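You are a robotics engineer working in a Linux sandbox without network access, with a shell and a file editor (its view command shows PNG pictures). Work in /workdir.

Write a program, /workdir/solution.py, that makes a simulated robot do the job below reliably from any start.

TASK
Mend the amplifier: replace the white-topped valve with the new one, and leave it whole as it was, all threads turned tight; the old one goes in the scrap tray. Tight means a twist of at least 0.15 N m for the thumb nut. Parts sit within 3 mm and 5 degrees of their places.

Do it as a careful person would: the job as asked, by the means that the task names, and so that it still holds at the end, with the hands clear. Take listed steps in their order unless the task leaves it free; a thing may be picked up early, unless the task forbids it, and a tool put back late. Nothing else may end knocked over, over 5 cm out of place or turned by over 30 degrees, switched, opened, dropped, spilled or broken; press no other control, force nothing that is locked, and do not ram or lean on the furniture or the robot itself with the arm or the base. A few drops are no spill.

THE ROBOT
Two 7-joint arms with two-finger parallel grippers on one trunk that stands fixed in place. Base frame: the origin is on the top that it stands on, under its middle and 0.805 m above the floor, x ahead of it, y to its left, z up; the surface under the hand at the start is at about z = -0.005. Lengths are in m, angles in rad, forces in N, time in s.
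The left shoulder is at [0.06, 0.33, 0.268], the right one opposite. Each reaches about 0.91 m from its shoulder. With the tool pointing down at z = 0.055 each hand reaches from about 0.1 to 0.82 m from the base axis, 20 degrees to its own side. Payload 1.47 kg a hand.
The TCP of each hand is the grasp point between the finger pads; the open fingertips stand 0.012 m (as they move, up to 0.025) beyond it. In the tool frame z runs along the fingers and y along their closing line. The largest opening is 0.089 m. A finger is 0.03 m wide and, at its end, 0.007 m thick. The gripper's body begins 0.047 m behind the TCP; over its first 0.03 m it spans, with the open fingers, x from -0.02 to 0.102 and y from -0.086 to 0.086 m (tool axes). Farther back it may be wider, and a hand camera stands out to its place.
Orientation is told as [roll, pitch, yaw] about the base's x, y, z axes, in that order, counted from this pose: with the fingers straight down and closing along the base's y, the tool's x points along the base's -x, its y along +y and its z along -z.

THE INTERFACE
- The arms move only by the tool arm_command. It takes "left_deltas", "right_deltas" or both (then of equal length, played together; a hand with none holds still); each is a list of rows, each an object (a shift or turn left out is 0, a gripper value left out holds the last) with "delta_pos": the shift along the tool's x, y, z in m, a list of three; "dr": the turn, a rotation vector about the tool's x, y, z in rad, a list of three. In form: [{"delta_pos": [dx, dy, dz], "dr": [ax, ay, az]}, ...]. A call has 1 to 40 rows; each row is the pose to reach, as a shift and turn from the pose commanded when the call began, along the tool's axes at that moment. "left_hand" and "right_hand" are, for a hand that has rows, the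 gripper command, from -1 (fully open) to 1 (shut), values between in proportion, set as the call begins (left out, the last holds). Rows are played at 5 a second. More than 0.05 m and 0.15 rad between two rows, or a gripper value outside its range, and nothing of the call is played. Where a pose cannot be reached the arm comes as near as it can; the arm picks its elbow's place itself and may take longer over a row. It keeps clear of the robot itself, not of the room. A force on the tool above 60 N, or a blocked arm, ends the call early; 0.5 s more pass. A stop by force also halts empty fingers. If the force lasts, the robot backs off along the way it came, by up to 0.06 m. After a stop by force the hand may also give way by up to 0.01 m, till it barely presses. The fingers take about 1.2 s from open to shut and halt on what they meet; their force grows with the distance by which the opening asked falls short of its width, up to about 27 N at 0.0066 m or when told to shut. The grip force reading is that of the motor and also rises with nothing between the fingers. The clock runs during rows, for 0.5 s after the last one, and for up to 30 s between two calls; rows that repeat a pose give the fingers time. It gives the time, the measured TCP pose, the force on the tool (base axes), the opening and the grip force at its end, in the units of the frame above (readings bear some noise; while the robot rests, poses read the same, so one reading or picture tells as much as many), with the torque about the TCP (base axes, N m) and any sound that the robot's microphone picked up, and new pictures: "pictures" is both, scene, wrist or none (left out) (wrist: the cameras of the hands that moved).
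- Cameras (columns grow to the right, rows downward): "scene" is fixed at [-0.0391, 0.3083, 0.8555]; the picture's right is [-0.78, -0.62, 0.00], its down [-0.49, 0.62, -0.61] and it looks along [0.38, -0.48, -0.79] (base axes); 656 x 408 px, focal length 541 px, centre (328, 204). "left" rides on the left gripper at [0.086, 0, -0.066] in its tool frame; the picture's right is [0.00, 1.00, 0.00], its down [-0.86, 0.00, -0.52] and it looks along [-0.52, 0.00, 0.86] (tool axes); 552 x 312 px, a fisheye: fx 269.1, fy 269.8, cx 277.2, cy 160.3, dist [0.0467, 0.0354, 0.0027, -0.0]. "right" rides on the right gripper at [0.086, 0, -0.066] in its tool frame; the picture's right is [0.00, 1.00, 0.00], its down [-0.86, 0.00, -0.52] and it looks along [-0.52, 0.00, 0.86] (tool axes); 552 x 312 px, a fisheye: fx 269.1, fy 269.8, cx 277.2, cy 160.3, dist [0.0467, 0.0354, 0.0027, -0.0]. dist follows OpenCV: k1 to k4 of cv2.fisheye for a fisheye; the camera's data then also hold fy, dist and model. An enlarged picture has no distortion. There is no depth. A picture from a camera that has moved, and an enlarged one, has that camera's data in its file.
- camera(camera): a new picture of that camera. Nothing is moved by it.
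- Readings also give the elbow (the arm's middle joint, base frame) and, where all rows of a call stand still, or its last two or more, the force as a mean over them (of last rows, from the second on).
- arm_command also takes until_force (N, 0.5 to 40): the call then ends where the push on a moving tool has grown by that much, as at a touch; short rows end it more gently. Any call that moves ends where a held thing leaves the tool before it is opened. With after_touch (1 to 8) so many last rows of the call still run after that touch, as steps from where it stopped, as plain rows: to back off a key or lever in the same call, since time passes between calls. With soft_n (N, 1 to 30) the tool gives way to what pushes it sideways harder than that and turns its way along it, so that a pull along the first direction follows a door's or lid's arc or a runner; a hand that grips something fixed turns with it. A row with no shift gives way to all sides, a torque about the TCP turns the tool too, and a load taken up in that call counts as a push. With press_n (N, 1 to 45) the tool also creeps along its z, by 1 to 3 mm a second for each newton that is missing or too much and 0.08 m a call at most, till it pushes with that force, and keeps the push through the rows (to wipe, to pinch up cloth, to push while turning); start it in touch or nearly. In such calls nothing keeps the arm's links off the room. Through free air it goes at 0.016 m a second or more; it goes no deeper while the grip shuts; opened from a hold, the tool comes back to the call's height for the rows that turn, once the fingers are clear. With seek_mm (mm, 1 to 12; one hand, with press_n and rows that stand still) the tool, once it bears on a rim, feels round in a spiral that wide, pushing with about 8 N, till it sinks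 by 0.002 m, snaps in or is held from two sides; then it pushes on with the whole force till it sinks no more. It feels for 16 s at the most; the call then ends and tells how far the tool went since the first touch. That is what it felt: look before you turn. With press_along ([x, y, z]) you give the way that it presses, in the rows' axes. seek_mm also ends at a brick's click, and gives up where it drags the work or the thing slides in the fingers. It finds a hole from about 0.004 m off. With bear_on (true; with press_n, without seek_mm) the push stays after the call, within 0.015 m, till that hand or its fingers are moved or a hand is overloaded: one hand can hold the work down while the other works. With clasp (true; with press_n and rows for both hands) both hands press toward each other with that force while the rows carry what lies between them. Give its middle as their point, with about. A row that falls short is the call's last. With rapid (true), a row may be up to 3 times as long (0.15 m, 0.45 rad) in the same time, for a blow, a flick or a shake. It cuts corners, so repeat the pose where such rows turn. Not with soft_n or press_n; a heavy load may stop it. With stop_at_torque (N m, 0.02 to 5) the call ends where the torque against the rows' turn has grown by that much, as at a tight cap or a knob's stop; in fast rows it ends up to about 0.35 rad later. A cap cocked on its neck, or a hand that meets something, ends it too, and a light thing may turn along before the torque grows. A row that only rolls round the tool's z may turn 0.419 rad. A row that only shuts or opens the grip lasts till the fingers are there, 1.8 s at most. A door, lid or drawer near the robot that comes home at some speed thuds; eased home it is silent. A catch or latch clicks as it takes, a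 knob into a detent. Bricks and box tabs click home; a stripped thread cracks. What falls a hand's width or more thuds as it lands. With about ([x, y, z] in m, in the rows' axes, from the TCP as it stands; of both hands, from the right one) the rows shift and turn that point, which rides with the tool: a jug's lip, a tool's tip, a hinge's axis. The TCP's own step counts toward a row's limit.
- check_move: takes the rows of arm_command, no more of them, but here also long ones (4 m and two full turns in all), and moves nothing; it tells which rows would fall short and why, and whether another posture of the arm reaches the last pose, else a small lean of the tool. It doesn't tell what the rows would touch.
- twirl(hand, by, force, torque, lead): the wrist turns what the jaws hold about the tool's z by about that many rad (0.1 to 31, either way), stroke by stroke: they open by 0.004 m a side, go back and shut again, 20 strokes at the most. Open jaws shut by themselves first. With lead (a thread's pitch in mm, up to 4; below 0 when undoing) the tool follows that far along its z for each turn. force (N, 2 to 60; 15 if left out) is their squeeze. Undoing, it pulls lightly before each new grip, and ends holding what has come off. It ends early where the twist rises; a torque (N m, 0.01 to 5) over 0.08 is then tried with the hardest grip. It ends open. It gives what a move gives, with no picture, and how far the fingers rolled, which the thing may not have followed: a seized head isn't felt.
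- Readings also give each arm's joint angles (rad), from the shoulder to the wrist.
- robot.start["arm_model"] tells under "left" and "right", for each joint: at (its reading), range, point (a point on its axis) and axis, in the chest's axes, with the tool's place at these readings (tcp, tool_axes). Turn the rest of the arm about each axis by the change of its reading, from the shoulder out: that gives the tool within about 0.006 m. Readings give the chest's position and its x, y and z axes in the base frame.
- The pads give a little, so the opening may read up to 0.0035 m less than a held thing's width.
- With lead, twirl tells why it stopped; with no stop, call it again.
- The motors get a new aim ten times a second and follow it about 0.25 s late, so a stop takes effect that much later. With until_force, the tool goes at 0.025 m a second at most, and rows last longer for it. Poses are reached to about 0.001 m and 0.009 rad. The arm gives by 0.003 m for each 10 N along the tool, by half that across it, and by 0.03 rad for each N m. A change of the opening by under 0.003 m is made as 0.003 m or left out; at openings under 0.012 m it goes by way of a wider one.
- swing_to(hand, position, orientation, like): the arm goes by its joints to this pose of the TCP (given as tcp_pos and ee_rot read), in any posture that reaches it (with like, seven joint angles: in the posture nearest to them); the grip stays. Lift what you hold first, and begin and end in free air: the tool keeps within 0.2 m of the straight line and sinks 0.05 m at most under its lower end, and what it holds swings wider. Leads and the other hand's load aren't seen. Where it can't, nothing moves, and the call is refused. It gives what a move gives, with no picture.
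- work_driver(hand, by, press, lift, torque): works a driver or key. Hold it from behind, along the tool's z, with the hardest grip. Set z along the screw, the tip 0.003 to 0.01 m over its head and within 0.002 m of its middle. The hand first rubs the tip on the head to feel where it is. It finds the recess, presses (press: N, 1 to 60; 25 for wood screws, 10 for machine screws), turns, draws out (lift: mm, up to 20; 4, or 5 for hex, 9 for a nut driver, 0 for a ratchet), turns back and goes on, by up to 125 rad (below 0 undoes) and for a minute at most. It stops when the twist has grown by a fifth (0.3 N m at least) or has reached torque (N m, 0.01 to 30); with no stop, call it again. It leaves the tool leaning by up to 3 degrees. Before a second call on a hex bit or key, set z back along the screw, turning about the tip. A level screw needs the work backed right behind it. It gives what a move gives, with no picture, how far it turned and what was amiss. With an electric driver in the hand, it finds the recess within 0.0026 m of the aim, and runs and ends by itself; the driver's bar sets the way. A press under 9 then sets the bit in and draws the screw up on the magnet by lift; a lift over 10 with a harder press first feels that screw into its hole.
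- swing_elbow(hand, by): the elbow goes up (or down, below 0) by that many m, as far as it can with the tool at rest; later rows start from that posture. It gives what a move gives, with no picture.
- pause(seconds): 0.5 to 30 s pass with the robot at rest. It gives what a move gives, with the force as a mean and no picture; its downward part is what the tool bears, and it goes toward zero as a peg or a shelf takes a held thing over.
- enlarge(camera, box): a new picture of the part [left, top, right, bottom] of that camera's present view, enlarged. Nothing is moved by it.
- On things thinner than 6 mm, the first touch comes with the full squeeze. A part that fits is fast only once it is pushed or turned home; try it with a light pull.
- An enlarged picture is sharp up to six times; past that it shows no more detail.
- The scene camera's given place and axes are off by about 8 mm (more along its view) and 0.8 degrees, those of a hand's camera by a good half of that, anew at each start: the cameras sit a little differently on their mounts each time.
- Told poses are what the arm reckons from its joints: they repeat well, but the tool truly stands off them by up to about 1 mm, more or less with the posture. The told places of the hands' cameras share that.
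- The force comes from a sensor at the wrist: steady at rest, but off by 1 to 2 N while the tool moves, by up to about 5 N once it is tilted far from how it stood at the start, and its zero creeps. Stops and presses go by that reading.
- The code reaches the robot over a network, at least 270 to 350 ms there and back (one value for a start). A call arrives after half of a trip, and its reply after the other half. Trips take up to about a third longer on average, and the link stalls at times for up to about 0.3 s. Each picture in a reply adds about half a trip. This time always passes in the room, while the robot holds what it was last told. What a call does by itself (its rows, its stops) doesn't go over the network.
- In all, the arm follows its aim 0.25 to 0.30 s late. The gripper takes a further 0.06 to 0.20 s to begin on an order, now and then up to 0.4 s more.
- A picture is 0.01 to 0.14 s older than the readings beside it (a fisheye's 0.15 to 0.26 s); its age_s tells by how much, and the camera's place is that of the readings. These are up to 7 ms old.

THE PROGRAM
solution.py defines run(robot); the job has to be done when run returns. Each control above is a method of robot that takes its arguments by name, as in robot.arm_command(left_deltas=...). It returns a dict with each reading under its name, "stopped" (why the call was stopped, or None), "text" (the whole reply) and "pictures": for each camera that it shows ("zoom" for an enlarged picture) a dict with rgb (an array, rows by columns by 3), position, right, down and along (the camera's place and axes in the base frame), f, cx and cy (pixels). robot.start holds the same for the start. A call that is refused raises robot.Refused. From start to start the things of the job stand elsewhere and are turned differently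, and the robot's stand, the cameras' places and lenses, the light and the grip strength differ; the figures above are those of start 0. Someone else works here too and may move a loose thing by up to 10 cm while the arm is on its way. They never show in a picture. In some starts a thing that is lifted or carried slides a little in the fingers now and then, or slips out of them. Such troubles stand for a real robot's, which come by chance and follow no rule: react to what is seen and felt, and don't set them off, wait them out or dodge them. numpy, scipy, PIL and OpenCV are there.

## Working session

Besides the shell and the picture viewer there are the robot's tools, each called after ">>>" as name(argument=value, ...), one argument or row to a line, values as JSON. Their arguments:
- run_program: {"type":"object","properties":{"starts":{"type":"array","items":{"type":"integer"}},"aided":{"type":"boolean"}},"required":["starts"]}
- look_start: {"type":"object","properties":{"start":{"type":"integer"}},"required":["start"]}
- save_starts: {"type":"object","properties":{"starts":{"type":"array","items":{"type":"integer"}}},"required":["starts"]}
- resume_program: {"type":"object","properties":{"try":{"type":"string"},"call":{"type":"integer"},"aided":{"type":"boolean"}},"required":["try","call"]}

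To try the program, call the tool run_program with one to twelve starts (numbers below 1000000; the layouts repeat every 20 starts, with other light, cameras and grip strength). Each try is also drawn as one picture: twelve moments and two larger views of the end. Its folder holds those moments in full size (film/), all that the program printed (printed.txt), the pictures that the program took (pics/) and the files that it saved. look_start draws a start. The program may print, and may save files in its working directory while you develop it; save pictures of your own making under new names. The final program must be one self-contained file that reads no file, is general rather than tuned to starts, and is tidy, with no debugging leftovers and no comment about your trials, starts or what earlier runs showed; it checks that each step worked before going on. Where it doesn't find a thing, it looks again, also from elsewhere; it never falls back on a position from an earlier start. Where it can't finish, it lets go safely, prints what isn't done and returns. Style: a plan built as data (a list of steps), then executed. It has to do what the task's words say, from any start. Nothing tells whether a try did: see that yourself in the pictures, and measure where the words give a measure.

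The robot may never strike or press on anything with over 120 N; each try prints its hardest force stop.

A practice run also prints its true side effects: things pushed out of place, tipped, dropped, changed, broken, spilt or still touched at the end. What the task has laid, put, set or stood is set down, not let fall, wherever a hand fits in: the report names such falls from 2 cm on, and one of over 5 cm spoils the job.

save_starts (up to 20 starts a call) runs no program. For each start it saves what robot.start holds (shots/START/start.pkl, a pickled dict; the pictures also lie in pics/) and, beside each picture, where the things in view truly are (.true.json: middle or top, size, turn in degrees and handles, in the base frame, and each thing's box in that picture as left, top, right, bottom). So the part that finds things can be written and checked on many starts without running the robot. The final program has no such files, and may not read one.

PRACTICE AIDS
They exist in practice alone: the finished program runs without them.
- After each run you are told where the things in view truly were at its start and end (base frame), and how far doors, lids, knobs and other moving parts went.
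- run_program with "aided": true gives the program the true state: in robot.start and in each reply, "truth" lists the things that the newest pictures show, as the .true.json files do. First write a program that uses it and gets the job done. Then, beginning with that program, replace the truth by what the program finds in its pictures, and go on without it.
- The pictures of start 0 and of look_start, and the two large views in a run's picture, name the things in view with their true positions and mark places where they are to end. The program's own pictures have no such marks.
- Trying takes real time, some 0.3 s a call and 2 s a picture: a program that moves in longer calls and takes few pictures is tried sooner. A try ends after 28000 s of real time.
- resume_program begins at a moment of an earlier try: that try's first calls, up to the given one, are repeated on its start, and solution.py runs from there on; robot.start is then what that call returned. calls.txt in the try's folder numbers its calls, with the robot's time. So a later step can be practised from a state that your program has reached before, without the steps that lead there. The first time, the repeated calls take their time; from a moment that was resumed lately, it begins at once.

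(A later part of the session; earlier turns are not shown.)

```bash
cd /workdir && sed -n 410,520p w/p5_job.py; cat w/p4_arm.py
```

```text
        """Where the load could wait, each place with its merit."""
        blocks, hand = self.obstacles(part), hand_balls(part.width + PLAY)
        for x, y in product(spread(0.1, 0.01), spread(0.09, 0.015)):
            spot = shift(x, y) @ part.parking
            on_mat = min(MAT_BACK - spot[0, 3] - part.shape.half[1] / 3, MAT_LEFT - spot[1, 3]) > 0.014
            on_bench = spot[1, 3] > MAT_LEFT + 0.035 and part.shape in (CAGE, BAR)
            pose = self.amp @ level(spot, part.height + BENCH * on_bench)
            if (on_mat or on_bench) and self.arm.polar(pose @ FLIP)[0] > NEAREST:
                bodies = [(pose, part.footprint), (pose @ inv(self.held), hand),
                          (valve_grasp(pose) if part.shape is VALVE else top_grasp(part, pose), hand)]
                room = min(0.006, *(clearance(*body, blocks) for body in bodies))
                yield room - 0.05 * np.hypot(x, y), pose

    def park(self):
        """Lays the load down to wait."""
        part, arm = self.load, self.arm
        tool, pose = self.choose((merit, pose @ inv(self.held), pose)
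                                 for merit, pose in self.free_places(part))
        self.travel(shift(z=0.03) @ tool)
        doubt = 0.03 if part.rough or not self.see_held() else 0.008
        arm.move(shift(z=0.025) @ pose @ inv(self.held), step=0.005)
        on_edge = arm.width < 0.7 * part.width
        self.set_down(pose, doubt)
        if on_edge:
            self.tip_over(part)

    def tip_over(self, bar):
        """Pushes the bar from its edge onto its face."""
        astride = shift(z=0.012) @ top_grasp(bar, bar.lying)
        self.arm.move(shift(z=0.025) @ astride, astride, astride @ shift(y=0.026), step=0.004)
        self.arm.lift(0.03)
        bar.lying = bar.lying @ shift(-(bar.width + bar.height) / 2)

    def see_held(self):
        """Measures how the load sits in the fingers; tells whether it could be made out."""
        part = self.load
        pose = self.eye.see(part.shape, self.arm.tool @ self.held, 0.012, 0.005, 0.008, 0.15, gripped=True)
        if pose is None:
            return False
        if part.shape in (CAGE, BAR):
            views = [self.eye.view] + [self.eye.look(pose @ shift(y=y), 0.012, 0.012)
                                       for y in (-STUD_Y, STUD_Y)]
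            pose = fit([(view, part.shape.edges) for view in views], pose,
                       [0.005, 0.005, 0.003, 0.05, 0.005, 0.02])
        note('held', part.name, (origin(inv(self.eye.view.tool @ self.held) @ pose) * 1000).round(2), (rotvec(inv(self.eye.view.tool @ self.held) @ pose) * 1000).round())  #D
        self.held = inv(self.eye.view.tool) @ pose
        return True

    def check_hold(self):
        require(self.see_held(), f'the {self.load.name} has moved in the fingers')

    def offer(self, entry, holes, depth):
        """Lowers the load's holes onto their studs from its entry pose, feeling round if it catches."""
        for number, offset in enumerate(spiral(0.001, 2)):
            if number % 5 == 1:
                self.check_hold()
            goal = offset @ entry @ inv(self.held)
            self.arm.settle(shift(z=0.003) @ goal, apply(self.held, holes))
            self.arm.lower(0.004 + depth, 3, step=0.001)
            note('offer', origin(offset) * 1000, 'sunk', (goal[2, 3] - self.arm.tool[2, 3]) * 1000)  #D
            if goal[2, 3] - self.arm.tool[2, 3] > 0.6 * depth:
                return
            self.arm.move(shift(z=0.003) @ goal)
        raise Setback(f'the {self.load.name} does not go on')

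    def turn_over(self, end, bite):
        """The right hand takes the load by an end and turns it between the left hand's open fingers.

        The end is a pose in the load's frame, with y pointing inwards.
        """
        part, arm, helper = self.load, self.arm, self.helper
        self.check_hold()
        self.travel(self.amp @ shift(0.03, 0.2, 0.25) @ turn(x=-1.0) @ turn(z=heading(end)) @ inv(self.held))
        grasp = arm.tool @ self.held @ end @ shift(y=bite - FINGERTIP) @ turn(x=QUARTER) @ FLIP
        helper.travel(grasp @ shift(z=-0.05), self.amp[2, 3] + 0.35, part.height + 0.02)
        helper.aim = helper.tool
        try:
            if helper.feel(grasp, 3, 0.003):
                helper.move(helper.aim @ shift(z=-HOVER))
            helper.grip(0)
            self.eye.look(arm.tool @ self.held, 0.03, 0.03)  #D
            require(helper.width > part.height / 2, f'the right hand did not get hold of the {part.name}')
            arm.grip(part.width + 0.02)
            helper.move(grasp @ turn(z=QUARTER), grasp @ turn(z=np.pi))
            self.eye.look(arm.tool @ self.held, 0.03, 0.03)  #D
        finally:
            arm.grip(0)
            helper.grip(part.height + 0.02)
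            helper.move(helper.aim @ shift(z=-0.06))
        self.park_helper()

    def recover(self):
        """Frees the hands after a setback: a load is put down, or noted as lost."""
        arm = self.arm
        if arm.stopped:
            self.foiled.append(arm.tool)
        arm.rest()
        free_z = self.free_z(arm.tool)
        if not (self.load and self.holds(self.load) and arm.back_off(free_z - arm.tool[2, 3])):
            if self.load:
                self.load.lying, self.load.lost, self.load = arm.tool @ self.held, True, None
            arm.grip(min(arm.width + 0.01, WIDEST))
            require(arm.back_off(free_z - arm.tool[2, 3]), 'the hand is caught')
        if self.helper.tool[2, 3] < 0.35:
            self.park_helper()
        if self.load:
            self.park()

    # ---- cage and bar

    def take_off(self, name):
# ------------------------------------------------------------------------------------ moving

WIDEST = 0.0888
NEAREST, FARTHEST = 0.265, 0.62             # from the shoulder, for the upright hand at ease
GIVE = 0.00025                              # m for each newton that the arm pushes with, at the least
WRIST = 0.27                                # behind the TCP
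FINGERTIP = 0.0243                          # beyond the TCP, with the fingers nearly shut


def hand_balls(width):
    """The hand with that opening, as rows of x, y, z in the tool's frame and a radius."""
    balls = [(0.05, 0, -0.09, 0.025), (0, 0, -WRIST, 0.08)]
    balls += [(0, 0, z, 0.045) for z in np.linspace(-0.11, -0.21, 4)]
    for side in (-1, 1):
        balls += [(x, side * (width / 2 + radius), z, radius)
                  for x in np.linspace(-0.0115, 0.0115, 5)
                  for z, radius in ((0.021, 0.0035), (0.016, 0.004), (0.01, 0.005), (0.002, 0.006),
                                    (-0.01, 0.007))]
        balls += [(0, side * (width / 2 + 0.022), -0.036, 0.017),
                  (0, side * (width / 4 + 0.036), -0.062, 0.019),
                  (0.086, side * 0.012, -0.067, 0.021)]
    return np.array(balls)


def clearance(pose, balls, blocks):
    """How far balls at a pose keep off (frame, block) pairs; a block is laid out as in FIXTURES."""
    least = np.inf
    for frame, (x, y, half_x, half_y, top, rounding) in blocks:
        local = apply(inv(frame) @ pose, balls[:, :3]) - [x, y, top]
        beyond = np.abs(local[:, :2]) - [half_x, half_y]
        aside = norm(np.maximum(beyond, 0), axis=1) + np.minimum(beyond.max(1), 0) - rounding
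        away = norm(np.maximum([aside, local[:, 2]], 0), axis=0) + np.clip(aside, local[:, 2], 0)
        least = min(least, (away - balls[:, 3]).min())
    return least


class Arm:
    """One arm with its gripper and its latest readings."""

    def __init__(self, robot, side):
        self.robot, self.side = robot, side
        self.sense = 1 if side == 'left' else -1        # the arms are mirror images
        self.shoulder = np.add(robot.start['chest position'],
                               robot.start['arm_model'][side]['point'][0])
        self.read(robot.start)
        self.aim = self.tool

    def read(self, reply):
        def value(name):
            return np.array(reply[f'{self.side}_{name}'])

        attitude = Rotation.from_euler('xyz', value('ee_rot')).as_rotvec()
        self.tool = shift(*value('tcp_pos')) @ turn(*attitude) @ FLIP
        self.force, self.torque, self.joints = value('ft_force'), value('ft_torque'), value('joint angles')
        self.width = float(value('width'))
        self.text, self.stopped = reply['text'], reply['stopped']

    def polar(self, pose):
        """A tool pose as reach, bearing, height, wrist turn and tilt, all about the shoulder."""
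        x, y, _ = origin(pose) - self.shoulder
        bearing, yaw = np.arctan2(y, x), heading(pose @ FLIP)
        tilt = rotvec(pose @ FLIP @ turn(z=-yaw))
        wound = 0.2 * self.sense * self.joints[6]       # a half turn counts to the wrist's present side
        wrist = wound + wrap(yaw - bearing - np.pi - wound)
        return np.array([np.hypot(x, y), bearing, pose[2, 3], wrist, *tilt[:2]])

    def from_polar(self, reach, bearing, height, wrist, tilt_x=0.0, tilt_y=0.0):
        x, y = self.shoulder[:2] + reach * np.array([np.cos(bearing), np.sin(bearing)])
        return shift(x, y, height) @ turn(tilt_x, tilt_y) @ turn(z=wrist + bearing + np.pi) @ FLIP

    def with_wrist(self, pose, wrist):
        """The upright tool pose at the same place with that turn of the wrist."""
        return self.from_polar(*self.polar(pose)[:3], wrist)

    def route(self, poses, step=0.04, swing=0.13):
        """Rows of poses that lead straight on, but round the shoulder and short of the wrist's limit."""
        path = []
        for start, end in zip([self.aim, *poses], poses):
            fine = np.linspace(self.polar(start), self.polar(end), 100)
            x, y, _ = (np.linspace(origin(start), origin(end), 100) - self.shoulder).T
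            fine[:, 0] = np.maximum(np.hypot(x, y), np.minimum(fine[:, 0], NEAREST))
            fine[:, 1] = np.arctan2(y, x)
            reach, bearing, height, wrist, *tilt = np.diff(fine, axis=0).T
            length = norm([reach, bearing * fine[1:, 0], height], axis=0)
            angle = abs(wrist + bearing) + norm(tilt, axis=0)
            count = np.r_[0, np.cumsum(np.maximum(length / step, angle / swing) + 1e-9)]
            marks = np.linspace(0, count[-1], max(1, int(count[-1] + 0.99)) + 1)[1:]
            path += [self.from_polar(*row) for row in interp1d(count, fine, axis=0)(marks)]
        return path

    def rows(self, path):
        """A path as shifts and turns from the present aim; a turn goes on past a half turn."""
        rows, last = [], np.zeros(3)
        for move in inv(self.aim) @ path:
            angle = rotvec(move)
            last = angle if norm(angle - last) < np.pi else angle - 2 * np.pi * unit(angle)
            rows.append({'delta_pos': origin(move).tolist(), 'dr': last.tolist()})
        return {f'{self.side}_deltas': rows}

    def can_reach(self, *poses):
        reply = self.robot.check_move(**self.rows(self.route(poses, 0.1, 0.35)))
        note('check', reply['text'][:200])  #D
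        return 'every row is in reach' in reply['text']

    def play(self, path, width=None, **manner):
        """Follows a path; tells whether it was stopped on the way."""
        if width is not None:
            manner[f'{self.side}_hand'] = float(np.clip(1 - 2 * width / WIDEST, -1, 1))
        for first in range(0, len(path), 40):
            piece = path[first:first + 40]
            self.read(self.robot.arm_command(**self.rows(piece), **manner))
            short = 'out of reach' in self.text
            track(self, piece[-1], manner)  #D
            self.aim = self.tool if self.stopped or short or 'press_n' in manner else piece[-1]
            require(not short, f'the {self.side} arm could not reach')
            require('left the tool' not in (self.stopped or ''), 'what was held slipped out')
            if self.stopped:
                return True
        return False

    def move(self, *poses, step=0.04, width=None):
        path = self.route(poses, step)
        require(not self.play(path + path[-1:], width), f'the arm was stopped: {self.stopped}')

    def travel(self, pose, height, width=None):
        """Goes up to a height, across and down to a pose, and feels its way once it is low."""
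        up, over, low = [at_height(end, max(z, end[2, 3]))
                         for end, z in ((self.aim, height), (pose, height), (pose, height - 0.055))]
        self.move(up, over, low, width=width)
        if low[2, 3] > pose[2, 3]:
            require(not self.feel(pose, 6, 0.005), 'something stood in the way')
            self.rest()

    def swing(self, pose, flare=0.0):
        """Goes to a pose by the joints, if there is a way; the elbow ends up, or that far outwards."""
        bearing, wrist = self.sense * self.polar(pose)[[1, 3]]
        like = np.array([-bearing, -0.5, 0, 2.4, 0, 1.2, wrist]) + flare * np.array([0, -0.3, 1, 0, 1, 0, 0])
        attitude = Rotation.from_rotvec(rotvec(pose @ FLIP)).as_euler('xyz')
        note('swing from', self.joints)  #D
        with suppress(self.robot.Refused):
            self.read(self.robot.swing_to(hand=self.side, position=origin(pose).tolist(),
                                          orientation=attitude.tolist(), like=like.tolist()))
            track(self, pose, {'swing': flare})  #D
            self.aim = self.tool if self.stopped else pose
            require(not self.stopped, f'the arm was stopped: {self.stopped}')

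    def settle(self, pose, points=((0, 0, 0),)):
        """Goes to a pose and trims it until these points of the tool stand over their places."""
        self.move(pose, step=0.02)
        for enough in np.linspace(0.0003, 0.0006, 7):
            if norm((apply(pose, points) - apply(self.tool, points))[:, :2], axis=1).max() < enough:
                break
            miss = inv(self.tool) @ at_height(pose, self.tool[2, 3])
            self.play([self.aim @ nudge(0.6 * np.r_[origin(miss), rotvec(miss)])] * 2)

    def feel(self, pose, force, step=0.002):
        """Goes towards a pose until the push has grown by that force; tells whether it has."""
        return self.play(self.route([pose], step), until_force=force)

    def lower(self, depth, force, step=0.002):
        return self.feel(shift(z=-depth) @ self.aim, force, step)

    def lift(self, height, step=0.02):
        self.move(shift(z=height) @ self.aim, step=step)

    def press(self, force, **manner):
        """Pushes straight down with that force; tells whether it was stopped."""
        return self.play([self.aim] * 8, press_n=force, press_along=(-self.aim[2, :3]).tolist(), **manner)

    def back_off(self, height):
        """Rises with care after a push, which leaves the arm's own aim unknown until it is free."""
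        caught = height > 0 and self.lower(-height, float(np.clip(self.force[2] + 12, 4, 40)), step=0.005)
        self.rest()
        self.aim = self.tool
        return not caught

    def roll(self, angle, rise, width=None, step=0.41, **manner):
        """Sets the fingers, then turns the upright tool anticlockwise while it rises."""
        shares = np.linspace(0, 1, int(np.ceil(abs(angle) / step)) + 1)[1:]
        path = [shift(z=rise * share) @ self.aim @ turn(z=-angle * share) for share in shares]
        return self.play([self.aim] * (0 if width is None else 4) + path, width, **manner)

    def grip(self, width):
        self.play([self.aim], width)

    def rest(self):
        self.read(self.robot.pause(seconds=0.5))
```

```bash
cd /workdir && cat w/p1_base.py w/p2_parts.py; cat w/tip.py; cat w/build.py; cat w/ed.py
```

```text
"""Mends the valve amplifier.

The left hand does the work and is guided by its own camera, which it first calibrates on a
thumb nut. The right hand holds the amplifier down while the old valve is pulled.

Poses are 4x4 matrices in the base frame. The amplifier's frame lies on the mat under the middle
of the cage, with x towards its back, y along the studs to the left and z up.
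"""
from contextlib import suppress
from dataclasses import dataclass
from functools import partial
from itertools import product

import cv2
import numpy as np
from numpy.linalg import inv, norm
from scipy.interpolate import interp1d
from scipy.optimize import least_squares
from scipy.spatial.transform import Rotation


class Setback(Exception):
    """A step did not go as meant."""


def require(holds, complaint):
    if not holds:
        raise Setback(complaint)


# ---------------------------------------------------------------------------------- geometry

QUARTER = np.pi / 2
FLIP = np.diag([-1.0, 1.0, -1.0, 1.0])      # the tool pointing down, at yaw 0


def shift(x=0.0, y=0.0, z=0.0):
    pose = np.eye(4)
    pose[:3, 3] = x, y, z
    return pose


def turn(x=0.0, y=0.0, z=0.0):
    pose = np.eye(4)
    pose[:3, :3] = Rotation.from_rotvec([x, y, z]).as_matrix()
    return pose


def nudge(six):
    return shift(*six[:3]) @ turn(*six[3:])


def origin(pose):
    return pose[:3, 3]


def rotvec(pose):
    return Rotation.from_matrix(pose[:3, :3]).as_rotvec()


def heading(pose):
    """The turn of a roughly upright frame about the vertical."""
    return np.arctan2(pose[1, 0] - pose[0, 1], pose[0, 0] + pose[1, 1])


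def apply(pose, points):
    return np.asarray(points) @ pose[:3, :3].T + origin(pose)


def unit(vectors):
    return vectors / norm(vectors, axis=-1, keepdims=True)


def wrap(angle):
    return (angle + np.pi) % (2 * np.pi) - np.pi


def spread(extent, step):
    """Values from -extent over 0 to extent, at most a step apart."""
    return np.linspace(-extent, extent, 2 * int(np.ceil(extent / step)) + 1)


def at_height(pose, z):
    return shift(z=z - pose[2, 3]) @ pose


def level(pose, z):
    """The upright pose with the same place and heading, at that height."""
    return shift(*origin(pose)[:2], z) @ turn(z=heading(pose))


# An outline is an array of edge points, each row a position and the edge's direction there.

def arc(radius, y=0.0, z=0.0, count=40, first=0.0, last=2 * np.pi):
    angle = first + (last - first) * (np.arange(count) + 0.5) / count
    cos, sin, zero = np.cos(angle), np.sin(angle), np.zeros(count)
    return np.stack([radius * cos, y + radius * sin, z + zero, -sin, cos, zero], 1)


def line(start, end, count=20):
    return np.c_[np.linspace(start, end, count), np.tile(unit(np.subtract(end, start)), (count, 1))]


def oblong(half_x, half_y, corner=0.005):
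    return np.vstack(
        [line((x, corner - half_y, 0), (x, half_y - corner, 0), 50) for x in (-half_x, half_x)]
        + [line((corner - half_x, y, 0), (half_x - corner, y, 0)) for y in (-half_y, half_y)])


def lathe(profile, marks, lens, spacing):
    """The outline of a thing that is round about z, as a lens at that place sees it.

    The profile lists (z, radius) upwards; at the heights in marks an edge runs round it.
    """
    facing, spans, pieces = np.arctan2(lens[1], lens[0]), [], []
    for (z0, r0), (z1, r1) in zip(profile, profile[1:]):
        grazing = (r0 + (r1 - r0) / (z1 - z0) * (lens[2] - z0)) / (norm(lens[:2]) + 1e-9)
        spans.append(np.arccos(np.clip(grazing, -1, 1)))
        for angle in (facing - spans[-1], facing + spans[-1]) if abs(grazing) < 1 else ():
            ends = [(r * np.cos(angle), r * np.sin(angle), z) for z, r in ((z0, r0), (z1, r1))]
            pieces.append(line(*ends, int(np.hypot(z1 - z0, r1 - r0) * np.sin(spans[-1]) / spacing)))
    for (z, radius), below, above in zip(profile[1:], spans, spans[1:]):
        first, last = 0 if z in marks else min(below, above), max(below, above)
        pieces += [arc(radius, 0, z, int(radius * (last - first) / spacing),
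                       facing + side * first, facing + side * last) for side in (-1, 1)]
    return np.vstack(pieces)


# ----------------------------------------------------------------------- the parts' measures

STUD_Y = 0.082                              # the studs stand this far to either side
SOCKETS_Y = (-0.044, 0.0, 0.044)
CHASSIS_TOP, SOCKET_TOP, BAR_TOP, CAGE_TOP, STUD_TOP, NUT_TOP = (
    0.043, 0.051, 0.119, 0.134, 0.145, 0.147)
LEVELS = (0, CHASSIS_TOP, 0.095, CAGE_TOP)  # of what a loose thing may come to lie on
CLEAR = 0.17                                # over the mat, for all that passes over the amplifier
MAT_Z, MAT_BACK, MAT_LEFT, BENCH = 0.004, 0.114, 0.36, -0.009
TRAY_FLOOR, TRAY_RIM = 0.004, 0.025
STAND = (-0.035, -0.195, 0.02)              # the top of a wooden ring on the mat
PITCH = 0.001
GRILLE = shift(-0.027, 0, -0.0455) @ turn(y=-QUARTER)   # the cage's side, in the frame of its top
PINCH = 0.0505                              # from the cage's end to the far side of its fourth slat

# A valve's frame is in its middle, with y towards its top.
VALVE_RADIUS, PIN_LENGTH, FOOT, BAND, DOME = 0.0105, 0.007, -0.03, (-0.018, -0.011), 0.012
VALVE_PROFILE = [(-0.029, 0.0104), (BAND[0], 0.0105), (BAND[1], 0.0105), (DOME, 0.0104),
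                 (0.021, 0.0103), (0.026, 0.0068), (0.0285, 0.0018), (0.033, 0.0012)]
STUD_PROFILE = [(-0.008, 0.003), (-0.001, 0.003), (0.0, 0.002), (1e-6, 0.0)]

# What the hand has to keep off, as (x, y, half x, half y, top, rounding) in the amplifier's frame.
FIXTURES = [
    (0.03, 0, 0.07, 0.125, CHASSIS_TOP, 0),
    (0.072, -0.074, 0.017, 0.027, 0.091, 0), (0.072, -0.074, 0.026, 0.018, 0.082, 0),  # transformers
    (0.072, 0.066, 0.017, 0.036, 0.108, 0), (0.072, 0.066, 0.026, 0.026, 0.098, 0),
    (0.072, -0.006, 0, 0, 0.1, 0.0145),                                                # capacitor
    *((0, y, 0, 0, STUD_TOP, 0.005) for y in (-STUD_Y, STUD_Y)),
    *((0, y, 0, 0, 0.112, VALVE_RADIUS) for y in SOCKETS_Y),
    (*STAND[:2], 0, 0, STAND[2], 0.02),
    (0.425, 0, 0.2, 1, 1, 0), (0.39, 0, 0.2, 1, 0.11, 0)]           # the shelf and what stands under it
TRAY_WALLS = ([(x, 0, 0.002, 0.048, 0, 0) for x in (-0.053, 0.053)]
              + [(0, y, 0.053, 0.002, 0, 0) for y in (-0.048, 0.048)])


def stud_edges(lens):
    return lathe(STUD_PROFILE, [0.0], lens, 0.0003)


def valve_edges(lens):
    lying = turn(x=-QUARTER)
    outline = lathe(VALVE_PROFILE, [*BAND, DOME], apply(inv(lying), lens), 0.001)
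    return np.c_[apply(lying, outline[:, :3]), apply(lying, outline[:, 3:])]


def plate_edges(half_x, half_y, radius, z=0.0):
    """A plate with a circle at each stud."""
    return np.vstack([oblong(half_x, half_y), arc(radius, STUD_Y, z), arc(radius, -STUD_Y, z)])


def grille_edges():
    """A side of the cage: its rim, the rails between the slats, and the slats."""
    return np.vstack(
        [oblong(0.0455, 0.097)]
        + [line((x, -0.092, 0), (x, 0.092, 0), 48) for x in (-0.0335, 0.0255)]
        + [line((-0.03, y + edge, 0), (0.022, y + edge, 0), 3)
           for y in np.linspace(-0.084, 0.084, 15) for edge in (-0.0015, 0.0015)])


@dataclass(eq=False)
class Shape:
    """What a thing looks like, and how it is looked for."""
    edges: object                           # its outline, or what gives that for a lens' place
    half: tuple                             # of its extent in x and y
    twist: float                            # how far it turns either way until it looks the same
    hint: float                             # the share of its outline that is worth a closer look
    proof: float                            # the share that has to be seen from close by
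    hidden: float = 0.0                     # how much of that the fingers may hide
    cell: float = 0.0005                    # the grain at which it is matched
    reds: tuple = ()                        # (point, how much red there speaks for it) pairs
    hold: float = 0.0                       # the y at which it is best held
    height: float = 0.0                     # of its frame over what it lies on

    def outline(self, view, pose):
        return self.edges(origin(inv(pose) @ view.camera)) if callable(self.edges) else self.edges


NUT = Shape(np.vstack([arc(0.012, count=60), arc(0.0032)]),
            (0.012, 0.012), 0, 0.6, 0.7, 0.2, 0.0003, height=0.013)
UPTURNED_NUT = Shape(np.vstack([arc(0.012, z=-0.004), arc(0.006, count=60), arc(0.0032, count=20)]),
                     NUT.half, 0, 0.6, 0.6, 0.12, 0.0003, hold=-0.0093, height=0.013)
NUTS = [UPTURNED_NUT, NUT]
STUD = Shape(stud_edges, (0.005, 0.005), 0, 0.5, 0.5, cell=0.0002)
CAGE = Shape(plate_edges(0.027, 0.097, 0.0039), (0.027, 0.097), QUARTER, 0.45, 0.68, 0.18, height=0.091)
FALLEN_CAGE = Shape(grille_edges(), (0.0455, 0.097), np.pi, 0.48, 0.8, height=0.054)
CAGES = [CAGE, FALLEN_CAGE]
BAR = Shape(plate_edges(0.011, 0.09, 0.0035), (0.011, 0.09), QUARTER, 0.5, 0.68, height=0.008)
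VALVE = Shape(valve_edges, (VALVE_RADIUS, 0.036), np.pi, 0.48, 0.68, 0.22, height=VALVE_RADIUS, reds=(
    ((0, np.mean(BAND), VALVE_RADIUS), 0.3), ((0, 0.002, 0.007), -0.15), ((0, -0.027, 0.005), -0.15)))
TRAY = Shape(oblong(0.055, 0.05, 0.012), (0.055, 0.05), QUARTER, 0.45, 0.45, height=TRAY_RIM)
CLOSED_TOP = Shape(plate_edges(0.027, 0.097, 0.012, NUT_TOP - CAGE_TOP), (0.027, 0.097), 0.5, 0.4, 0.4)


@dataclass(eq=False)
class Part:
    """A loose thing. Its frame is in the middle of its top, unless it is a valve."""
    name: str
    shape: Shape
    grip: float = 0.0                       # of the TCP over its top
    seat: np.ndarray = None                 # where it belongs, in the amplifier's frame
    parking: np.ndarray = None              # where it waits, likewise
    way: tuple = ()                         # where it passes from the one to the other
    lying: np.ndarray = None                # where it was last known to be, while it is off
    lost: bool = False
    breadth: float = None                   # as seen from above, while it may lie on any side

    @property
    def width(self):
        return 2 * self.shape.half[0]

    @property
    def height(self):
        return self.shape.height

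    @property
    def rough(self):
        return self.breadth is not None

    @property
    def blocks(self):
        top = VALVE_RADIUS if self.shape is VALVE else 0
        return TRAY_WALLS if self.shape is TRAY else [(0, 0, *self.shape.half, top, 0)]

    @property
    def footprint(self):
        """What it covers where it lies, as rows of x, y, z and a radius."""
        half_x, half_y = self.shape.half
        return np.array([(0, y, -self.height, half_x) for y in spread(half_y - half_x / 2, half_x)])


def list_parts():
    crosswise, ready = turn(z=QUARTER), shift(0.02, 0.26)
    over_left_stud = shift(0, STUD_Y, CLEAR + 0.013)
    end_first = (shift(z=CLEAR + 0.091), shift(0, 0.48, CLEAR + 0.091) @ turn(z=0.3))
    return {part.name: part for part in (
        Part('left nut', NUT, 0.015, seat=shift(0, STUD_Y, NUT_TOP),
             parking=shift(0.09, 0.26), way=(over_left_stud,)),
        Part('right nut', NUT, 0.015, seat=shift(0, -STUD_Y, NUT_TOP),
             parking=shift(0.09, 0.22), way=(over_left_stud,)),
        Part('cage', CAGE, -0.003, seat=shift(z=CAGE_TOP),
             parking=shift(-0.01, 0.57) @ crosswise, way=end_first),
        Part('bar', BAR, 0.018, seat=shift(z=BAR_TOP),
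             parking=shift(0.02, 0.34) @ crosswise, way=(shift(z=CLEAR + 0.008) @ turn(z=0.8),)),
        Part('old valve', VALVE, parking=ready),
        Part('new valve', VALVE, parking=ready),
        Part('scrap tray', TRAY))}



def _try(job, *a):
    return any(attempt(job.eye.robot, 'test', *([job.recover] if k else []), partial(*a)) for k in range(4))
def _tip_test(job):
    cage, arm = job.parts['cage'], job.arm
    seed = int(abs(job.eye.error[0]) * 1e9) + SALT; rng = np.random.default_rng(seed)
    for n in range(ROUNDS):
        sense = 1 if (seed + n) % 2 else -1
        if not _try(job, job.pick_up_straight, cage): raise SystemExit
        spot = job.amp @ shift(rng.uniform(-0.04, 0.02), rng.uniform(0.3, 0.6) if n > 1 else 0.55, 0.091) @ turn(z=rng.uniform(0, 1.8) if n > 1 else QUARTER + rng.uniform(-0.2, 0.2))
        job.travel(shift(z=0.03) @ spot @ inv(job.held))
        arm.move(shift(z=0.015) @ spot @ turn(y=0.6 * sense) @ inv(job.held)); arm.lower(0.03, 2); arm.grip(WIDEST); arm.move(arm.aim @ shift(z=-0.06)); arm.lift(0.1)
        job.load, cage.lying, cage.lost = None, spot, True
        job.overlook(spot); note('TIPPED', sense); _report(job, 'cage')
        if n < ROUNDS - 1:
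            _try(job, job.take_off, 'cage')
            job.overlook(cage.lying); note('STOOD'); _report(job, 'cage')
ROUNDS = 4
_put = Job.put_on; _DONE = []
def _put_on(job, name):
    if not _DONE: _DONE.append(1); _tip_test(job)
    _put(job, name)
PLAN[12] = ('put the cage on', _put_on, 'cage')
import sys,glob,pickle,base64,re,os
os.chdir('/workdir/w')
def source(): return ''.join(open(f).read() for f in sorted(glob.glob('p[0-9]_*.py')))
def dev(resume=None,stop=None,outdir='',budget=4500,drop='[]',leave=0,salt=0,share='(0,1)',skip='()'):
    return source()+f'\nRESUME = {resume!r}\nSTOP = {stop!r}\nOUTDIR = {outdir!r}\nBUDGET = {budget}\nDROP = {drop}\nLEAVE = {leave}\nSALT = {salt}\nSHARE = {share}\nSKIP = {skip}\n'+open('dev.py').read()
def state(spec):
    """run:aim-prefix[:call:lost part], comma separated"""
    import t_col; out={}
    for one in spec.split(','):
        run,at,*more=one.split(':'); r=t_col.Run(run); at=[k for k in r.states if k.startswith(at)][0]; s=r.states[at]
        if more: s['call']=int(more[0]); s['lost']=more[1]
        if 'bar_red' in s['job'] or (s['job'].get('bar_tint') is None and s.get('lost')=='bar'):
            s['job'].update(bar_tint=t_col.hue_and_purity(t_col.learned(r)[0]),bar_hole=False)
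        clock=float([l.split()[1] for l in open(r.dir+'calls.txt') if l.split()[0]==str(s['call'])][0]); print('resume',run,'call',s['call'],clock)
        out[clock]=(at,base64.b64encode(pickle.dumps(s)).decode())
    return out
if __name__=='__main__':
    a=dict(x.split('=',1) for x in sys.argv[1:])
    if 'final' in a: src=''.join(l for l in source().splitlines(True) if not l.rstrip().endswith('#D'))
    else: src=dev(state(a['run']) if 'run' in a else None,a.get('stop'),**{k:a[k] for k in ('drop','leave','salt','share','skip') if k in a})
    if 'final' in a: src=re.sub(r'\n{3,}(?=    )','\n\n',src); src=re.sub(r'\n{4,}','\n\n\n',src)
    compile(src,'solution.py','exec'); open('../solution.py','w').write(src); print(len(src.splitlines()),'lines')
def sub(f,a,b):
    s=open(f).read(); assert s.count(a)==1,(f,a,s.count(a)); open(f,'w').write(s.replace(a,b))
def between(f,a,b,new):
    s=open(f).read(); i=s.index(a); j=s.index(b,i); open(f,'w').write(s[:i]+new+s[j:])
P1,P2,P3,P4,P5=['/workdir/w/'+x for x in ('p1_base.py','p2_parts.py','p3_vision.py','p4_arm.py','p5_job.py')]
```

```bash
cd /workdir && ls -d */ | head; ls -d */041_* 2>/dev/null; cat w/nt.sh; cat w/p3_vision.py | sed -n 150,270p
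```

```text
__pycache__/
pics/
runs/
shots/
start0/
w/
runs/041_start227
runs/041_start303
runs/041_start304
runs/041_start306
runs/041_start311
runs/041_start312
runs/041_start313
runs/041_start314
runs/041_start315
runs/041_start316
runs/041_start321
runs/041_start341
#!/bin/bash
# nt.sh run from to [width]
awk -F'[][ ]' -v a=$2 -v b=$3 '$2>=a && $2<=b' /workdir/runs/$1/notes.txt | sed -e 's/ T \[[^]]*\]//' -e 's/  */ /g' -e "s/{'until_force': \([0-9.]*\)}/u\1/" -e 's/stopped in row \([0-9]*\) (\w* hand): the force on the tool changed[^"]*/STOP \1/' | cut -c1-${4:-170}
def fit(sights, guess, slack, reaches=(8, 4, 2.5)):
    """Draws a pose onto the edges in (view, outline) pairs; slack is its six-fold leeway."""
    slack, six = np.maximum(slack, 1e-6), np.zeros(6)
    for reach in reaches:
        traces = [view.trace(outline, guess @ nudge(six * slack), reach) for view, outline in sights]

        def misfit(trial):
            pose = guess @ nudge(trial * slack)
            gaps = np.concatenate([edges[2] * view.gaps(outline, pose, edges)
                                   for (view, outline), edges in zip(sights, traces)])
            return np.r_[gaps / np.sqrt(1 + (2 * gaps / reach) ** 2), 3 * trial]

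        six = least_squares(misfit, six, max_nfev=20).x
    return guess @ nudge(six * slack)


def fit_bar(views, tint, guess):
    """Fits the bar into the patches of its tint, whichever side of it is up.

    Gives the share of its outline that agrees, the pose of its top, and its breadth from above.
    """
    rims = [np.vstack([np.empty((0, 3)), *view.patches(tint)])[::4] for view in views]
    lenses = np.repeat([origin(view.camera) for view in views], [len(rim) for rim in rims], axis=0)
    rays = np.vstack(rims) - lenses

    def box(values):
        middle = guess @ shift(*values[:3]) @ turn(z=values[3]) @ turn(x=values[4])
        half_height = np.interp(values[5], (0.008, 0.02), (0.007, 0.003))
        return middle, np.array([values[5] / 2, BAR.half[1], half_height])

    def misses(values):
        """How far each ray passes outside the box."""
        middle, half = box(values)
        normals = unit(np.cross((rays @ middle[:3, :3])[:, None], np.eye(3)))
        return (abs((normals * apply(inv(middle), lenses)[:, None]).sum(2)) - abs(normals) @ half).max(1)

    def refine(pitch):
        values = np.array([0, 0, 0, 0, pitch, 0.015])
        for scale in (0.012, 0.004, 0.0012):
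            values = least_squares(misses, values, loss='arctan', f_scale=scale,
                                   x_scale=[1, 1, 1, 10, 10, 0.3], max_nfev=30).x
        middle, half = box(values)
        corners = apply(middle, list(product(*zip(-half, half))))
        length = sum(cv2.arcLength(cv2.convexHull(np.float32(view.project(corners))), True) for view in views)
        agreement = 4 * np.sum(abs(misses(values)) < 0.001) / max(length, 2 * len(rays))
        return agreement, middle @ shift(z=half[2]), values[5]

    overlay([(view, BAR.edges) for view in views], max(map(refine, spread(0.5, 0.25)), key=lambda hit: hit[0])[1])  #D
    return max(map(refine, spread(0.5, 0.25)), key=lambda hit: hit[0])


class Eye:
    """The camera on a hand, with what is known of how it truly sits."""
    MOUNT = shift(0.0868, -0.0012, -0.065) @ turn(-0.4258, -0.4258, 1.5284)

    def __init__(self, robot, arm):
        self.robot, self.arm = robot, arm
        self.lens = robot.start['pictures'][arm.side]
        self.error = np.zeros(6)            # of the camera on its mount
        self.sag = np.zeros(2)              # of the hand, about the base's x and y
        self.view = None                    # the latest

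    def true_tool(self, tool):
        return tool @ turn(*tool[:2, :3].T @ self.sag)

    def camera_at(self, tool):
        return self.true_tool(tool) @ self.MOUNT @ nudge(self.error)

    def look(self, pose, half_x, half_y):
        """An enlarged picture that covers an oblong in the xy plane of a pose."""
        corners = [(x, y, 0) for x in (-half_x, half_x) for y in (-half_y, half_y)]
        rays = apply(inv(self.camera_at(self.arm.tool)) @ pose, corners)
        off_axis = np.arctan2(norm(rays[:, :2], axis=1), rays[:, 2])
        radius = self.lens['f'] * off_axis * np.polyval([*self.lens['dist'][::-1], 1], off_axis ** 2)
        pixels = unit(rays[:, :2]) * radius[:, None] + [self.lens['cx'], self.lens['cy']]
        height, width = self.lens['rgb'].shape[:2]
        u, v = np.clip((pixels.min(0) + pixels.max(0)) / 2, 8, [width - 8, height - 8])
        half = np.clip(1.15 * np.abs(pixels - [u, v]).max(), width / 12, width / 2.5)
        u, rise = np.clip(u, half, width - half), min(half / 2, v, height - v)
        box = [int(u - half), int(v - rise), int(u + half), int(v + rise)]
        self.view = View(self, self.robot.enlarge(camera=self.arm.side, box=box)['pictures']['zoom'])
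        return self.view

    def see(self, shape, guess, reach, twist=0.0, depth=0.0, tilt=0.0, gripped=False, loose=False):
        """The exact pose of a shape that is close to a guess, or None if it is not there."""
        view = self.look(guess, *np.add(shape.half, reach))
        propped = 0.1 * (loose and shape in CAGES)      # a cage may rest on something with one edge
        slack = [reach, reach, depth, tilt + propped, tilt / 10 + propped, min(twist, shape.twist)]
        hits = []
        for leeway in {(0, 0), (depth, tilt)}:
            pose = view.match(shape, guess, reach, twist, *leeway)[1]
            outline = shape.outline(view, pose)
            pose = fit([(view, outline)], pose, slack, (4, 2.5) if shape is STUD else (8, 4, 2.5))
            hits.append((view.support(outline, pose), pose))
        support, pose = max(hits, key=lambda hit: hit[0])
        overlay([(view, shape.outline(view, pose))], pose)  #D
        note('see', shape.half, support, (origin(inv(guess) @ pose) * 1000).round(2), (rotvec(inv(guess) @ pose) * 1000).round(), origin(pose))  #D
        return pose if support > shape.proof - gripped * shape.hidden else None

    def calibrate(self, sightings, tops, felt_z):
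        """Finds the camera's true seat and the tops of the nuts from (nut, view, edges) sightings.

        Pictures can't tell the height of the camera from that of the nuts, so the first nut's
        height comes from a touch.
        """
        def misfit(values):
            self.error, self.sag = values[:6], values[6:8]
            tops = values[8:].reshape(2, 3)
            gaps = [edges[2] * view.gaps(NUT.edges, shift(*tops[nut]), edges)
                    * norm(origin(view.camera) - tops[nut]) / view.focal
                    for nut, view, edges in sightings]
            return 1000 * np.concatenate(gaps + [[10 * (tops[0, 2] - felt_z)], 0.1 * values[3:8]])

        best = least_squares(misfit, np.r_[np.zeros(8), origin(tops[0]), origin(tops[1])], x_scale=1e-3,
                             loss='soft_l1', f_scale=0.5).x
        scatter = np.mean(np.abs(misfit(best)))
        note('calibration', best * 1000, scatter)  #D
        require(scatter < 0.4, 'the views of the nuts do not agree')
        return best[8:].reshape(2, 3)
```

```bash
cd /workdir && grep -n "SETBACK\|TIPPED\|STOOD\|blocked" runs/041_start341/notes.txt | cut -c1-260 | head -40; tail -40 runs/041_start341/notes.txt | cut -c1-230
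```

```text
449:[411 864.5] TIPPED 1
477:[441 935.7] STOOD
504:[469 984.1] TIPPED -1
535:[502 1061.4] STOOD
556:[524 1102.6]    . l [0.4308 0.6255 0.2359] e [ -5.9  -1.2 -12.7] [-8. 25. -4.] w 0.0888 F [ 0.8 -0.2 -1.1] T [ 0.02  0.19 -0.05] q [ 1.9 -0.8 -2.1  1.3 -0.6  2.1 -1.6]  ['the left wrist leant on something, up to 53 N', 'hardest press of base, trunk or arm 
557:[524 1102.6] SETBACK put the cage on the arm was stopped: stopped in row 6 (left hand): the arm was blocked (hand on something outside); the commanded pose is now the measured one
559:[527 1106.6]    . l [0.4259 0.625  0.2397] e [-4.9 -0.5 -6.8] [-8. 24. -2.] w 0.0888 F [ 0.7 -0.3 -1.1] T [ 0.03  0.18 -0.05] q [ 1.9 -0.8 -2.1  1.2 -0.6  2.1 -1.6] {'until_force': 11.1} ['the left wrist leant on something, up to 55 N', 'hardest press of b
560:[528 1107.9] SETBACK put the cage on the hand is caught
573:[542 1136.8] SETBACK put the cage on the cage is not where it was
600:[570 1195.7] SETBACK put the cage on what was held slipped out
629:[587 1266.2]    . l [0.5259 0.4041 0.2222] e [-69.5 -22.6  78.7] [   22.   -57. -1252.] w 0.0888 F [ 0.1 -0.4 -0.2] T [0.09 0.03 0.02] q [ 0.7  0.  -0.9  2.   0.1  1.1  1.7]  ['the left wrist leant on something, up to 21 N', 'hardest press of base, trunk o
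630:[587 1266.2] SETBACK put the cage on the arm was stopped: stopped in row 25 (left hand): the arm was blocked (hand on something outside); the commanded pose is now the measured one
[564 1184.5]    . l [0.4885 0.6544 0.0889] e [ 0.5  0.9 -0.3] [ 3. -4. -5.] w 0.068 F [0.4 0.2 0.5] T [-0.01  0.08  0.  ] q [ 1.4 -1.  -1.8  1.9 -1.1  1.1 -1.4]  ['hardest press of base, trunk or arm so far: 52 N']
[565 1185.7]    . l [0.4883 0.653  0.089 ] e [ 0.4 -0.3 -0.2] [0. 3. 0.] w 0.068 F [0.3 0.2 0.2] T [-0.01  0.06  0.  ] q [ 1.4 -1.  -1.8  1.9 -1.   1.1 -1.4]  ['hardest press of base, trunk or arm so far: 52 N']
[566 1186.9]    . l [0.4878 0.654  0.0892] e [-0.1  0.1  0. ] [ 3. -2.  3.] w 0.068 F [0.2 0.1 0.1] T [0.01 0.05 0.01] q [ 1.4 -1.  -1.8  1.9 -1.1  1.1 -1.4]  ['hardest press of base, trunk or arm so far: 52 N']
[567 1188.9]    . l [0.4886 0.654  0.0886] e [ 0.7  0.1 -0.6] [ 1. -2.  2.] w 0.0536 F [ 0.3 -0.1 -0.1] T [0.14 0.15 0.01] q [ 1.4 -1.  -1.8  1.9 -1.1  1.1 -1.4]  ['hardest press of base, trunk or arm so far: 52 N']
[568 1190.8]    . l [0.4883 0.6539 0.1145] e [0.4 0.  0.3] [ 3. -2.  2.] w 0.0536 F [ 0.4  0.2 -2.2] T [ 0.    0.07 -0.01] q [ 1.3 -1.  -1.7  1.9 -1.   1.2 -1.4] {'until_force': 12} ['hardest press of base, trunk or arm so far: 52
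[569 1193.8]    . l [0.3902 0.5003 0.2621] e [-0.1 -0.5 -0.1] [ 2. -2. -2.] w 0.0536 F [ 0.4  0.  -1.7] T [0.03 0.07 0.01] q [ 0.9 -0.9 -1.   2.2 -0.7  1.5 -1.2]  ['hardest press of base, trunk or arm so far: 52 N']
[570 1195.7]    . l [0.3693 0.3214 0.2625] e [ 33.8 297.4   0.3] [  5.  -4. 178.] w 0.0232 F [ 0.3 -0.4  0.7] T [0.07 0.06 0.01] q [ 1.  -0.8 -0.7  2.4 -0.5  1.4 -0.9]  ['heard: thud', 'hardest press of base, trunk or arm so far: 
[570 1195.7] SETBACK put the cage on what was held slipped out
[572 1198.4]    . l [0.3693 0.3215 0.2625] e [0.  0.1 0. ] [-2. -0. -2.] w 0.01 F [0.2 0.  0.5] T [0.01 0.04 0.  ] q [ 1.  -0.8 -0.7  2.4 -0.5  1.4 -0.9]  ['hardest press of base, trunk or arm so far: 52 N']
[574 1203.7]    . l [0.3363 0.0238 0.2031] e [ 0.8 -0.2 -1.1] [ 2.  2. -2.] w 0.0888 F [0.  0.3 0.3] T [-0.02  0.01  0.01] q [ 1.5 -0.2 -0.6  2.3 -0.1  1.  -0.7]  ['hardest press of base, trunk or arm so far: 52 N']
[575 1203.7] see (0.027, 0.097) 0.3997 [ 3.84 -0.58 -1.25] [ -0.  -0. -31.] [0.3392 0.023  0.137 ]
[576 1207.9]    . l [0.3376 0.3588 0.2746] e [-0.3  0.4  0.4] [3. 3. 2.] w 0.0888 F [0.4 0.1 0.2] T [0.   0.07 0.01] q [ 0.8 -0.9 -0.6  2.5 -0.5  1.5 -0.4]  ['hardest press of base, trunk or arm so far: 52 N']
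[577 1207.9] search cage 0 0.4243 [0.5114 0.4132 0.0582]
[577 1207.9] search cage 0 0.3754 [0.4976 0.3852 0.0952]
[577 1207.9] search cage 0.043 0.4171 [0.4994 0.3788 0.1012]
[577 1207.9] search cage 0.043 0.4523 [0.4757 0.4122 0.1382]
[579 1207.9] see (0.027, 0.097) 0.5165 [-3.64 -4.37  7.54] [-43.  62.  -7.] [0.4714 0.4085 0.1457]
[579 1207.9] search cage 0.043 0.4315 [0.4763 0.3326 0.1382]
[579 1207.9] search cage 0.095 0.2407 [0.4873 0.3443 0.1532]
[579 1207.9] search cage 0.095 0.3742 [0.4612 0.4086 0.1902]
[579 1207.9] search cage 0.134 0.2129 [0.2174 0.2494 0.1922]
[579 1207.9] search cage 0.134 0.318 [0.4014 0.422  0.2292]
[580 1230.5]    . l [0.3296 0.4295 0.2742] e [-0.1  0.1  0. ] [0. 4. 1.] w 0.0888 F [0.1 0.  0. ] T [0.02 0.02 0.01] q [ 0.7 -1.  -0.7  2.4 -0.6  1.5 -0.3]  ['hardest press of base, trunk or arm so far: 52 N']
[581 1230.5] search cage 0 0.4553 [0.5119 0.4185 0.0582]
[581 1230.5] search cage 0 0.3746 [0.4994 0.3986 0.0952]
[581 1230.5] search cage 0.043 0.3905 [0.5011 0.3954 0.1012]
[581 1230.5] search cage 0.043 0.4417 [0.477  0.4451 0.1382]
[581 1230.5] search cage 0.095 0.2768 [0.4899 0.3731 0.1532]
[581 1230.5] search cage 0.095 0.3475 [0.4649 0.3571 0.1902]
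[581 1230.5] search cage 0.134 0.233 [0.3762 0.4973 0.1922]
[581 1230.5] search cage 0.134 0.3402 [0.3674 0.4148 0.2292]
[582 1247.2]    . l [0.4184 0.358  0.2743] e [ 0.2 -1.   0.1] [ 6. -2.  0.] w 0.0888 F [ 0.1 -0.2  0.1] T [0.04 0.03 0.01] q [ 1.  -0.7 -0.8  2.3 -0.5  1.4 -0.4]  ['hardest press of base, trunk or arm so far: 52 N']
[583 1247.2] search cage 0 0.6732 [0.5263 0.4163 0.0582]
[585 1247.2] see (0.0455, 0.097) 0.9805 [-0.62 -0.47 -2.12] [ 62.   7. -11.] [0.526  0.4206 0.0561]
[586 1247.2] check every row is in reach
[586 1247.2] chose 0.0107 [ 0.4849  0.3479  0.0701  2.8238 -0.0507 -0.4282]
[587 1266.2]    . l [0.5259 0.4041 0.2222] e [-69.5 -22.6  78.7] [   22.   -57. -1252.] w 0.0888 F [ 0.1 -0.4 -0.2] T [0.09 0.03 0.02] q [ 0.7  0.  -0.9  2.   0.1  1.1  1.7]  ['the left wrist leant on something, up to 21 N', 'hard
[587 1266.2] SETBACK put the cage on the arm was stopped: stopped in row 25 (left hand): the arm was blocked (hand on something outside); the commanded pose is now the measured one
[589 1268.5]    . l [0.5259 0.404  0.2222] e [ 0.  -0.1  0. ] [-1.  2. -0.] w 0.0888 F [ 0.3 -0.3  0. ] T [0.07 0.06 0.01] q [ 0.7  0.  -0.9  2.   0.1  1.1  1.7]  ['hardest press of base, trunk or arm so far: 52 N']
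[591 1276.8]    . l [0.3005 0.2504 0.3597] e [ 0.5  0.4 -0.3] [ 0. -2.  3.] w 0.0888 F [0.3 0.1 0.2] T [0.   0.05 0.01] q [ 1.3 -1.  -0.5  2.3 -0.4  1.8 -0.6]  ['hardest press of base, trunk or arm so far: 52 N']
```

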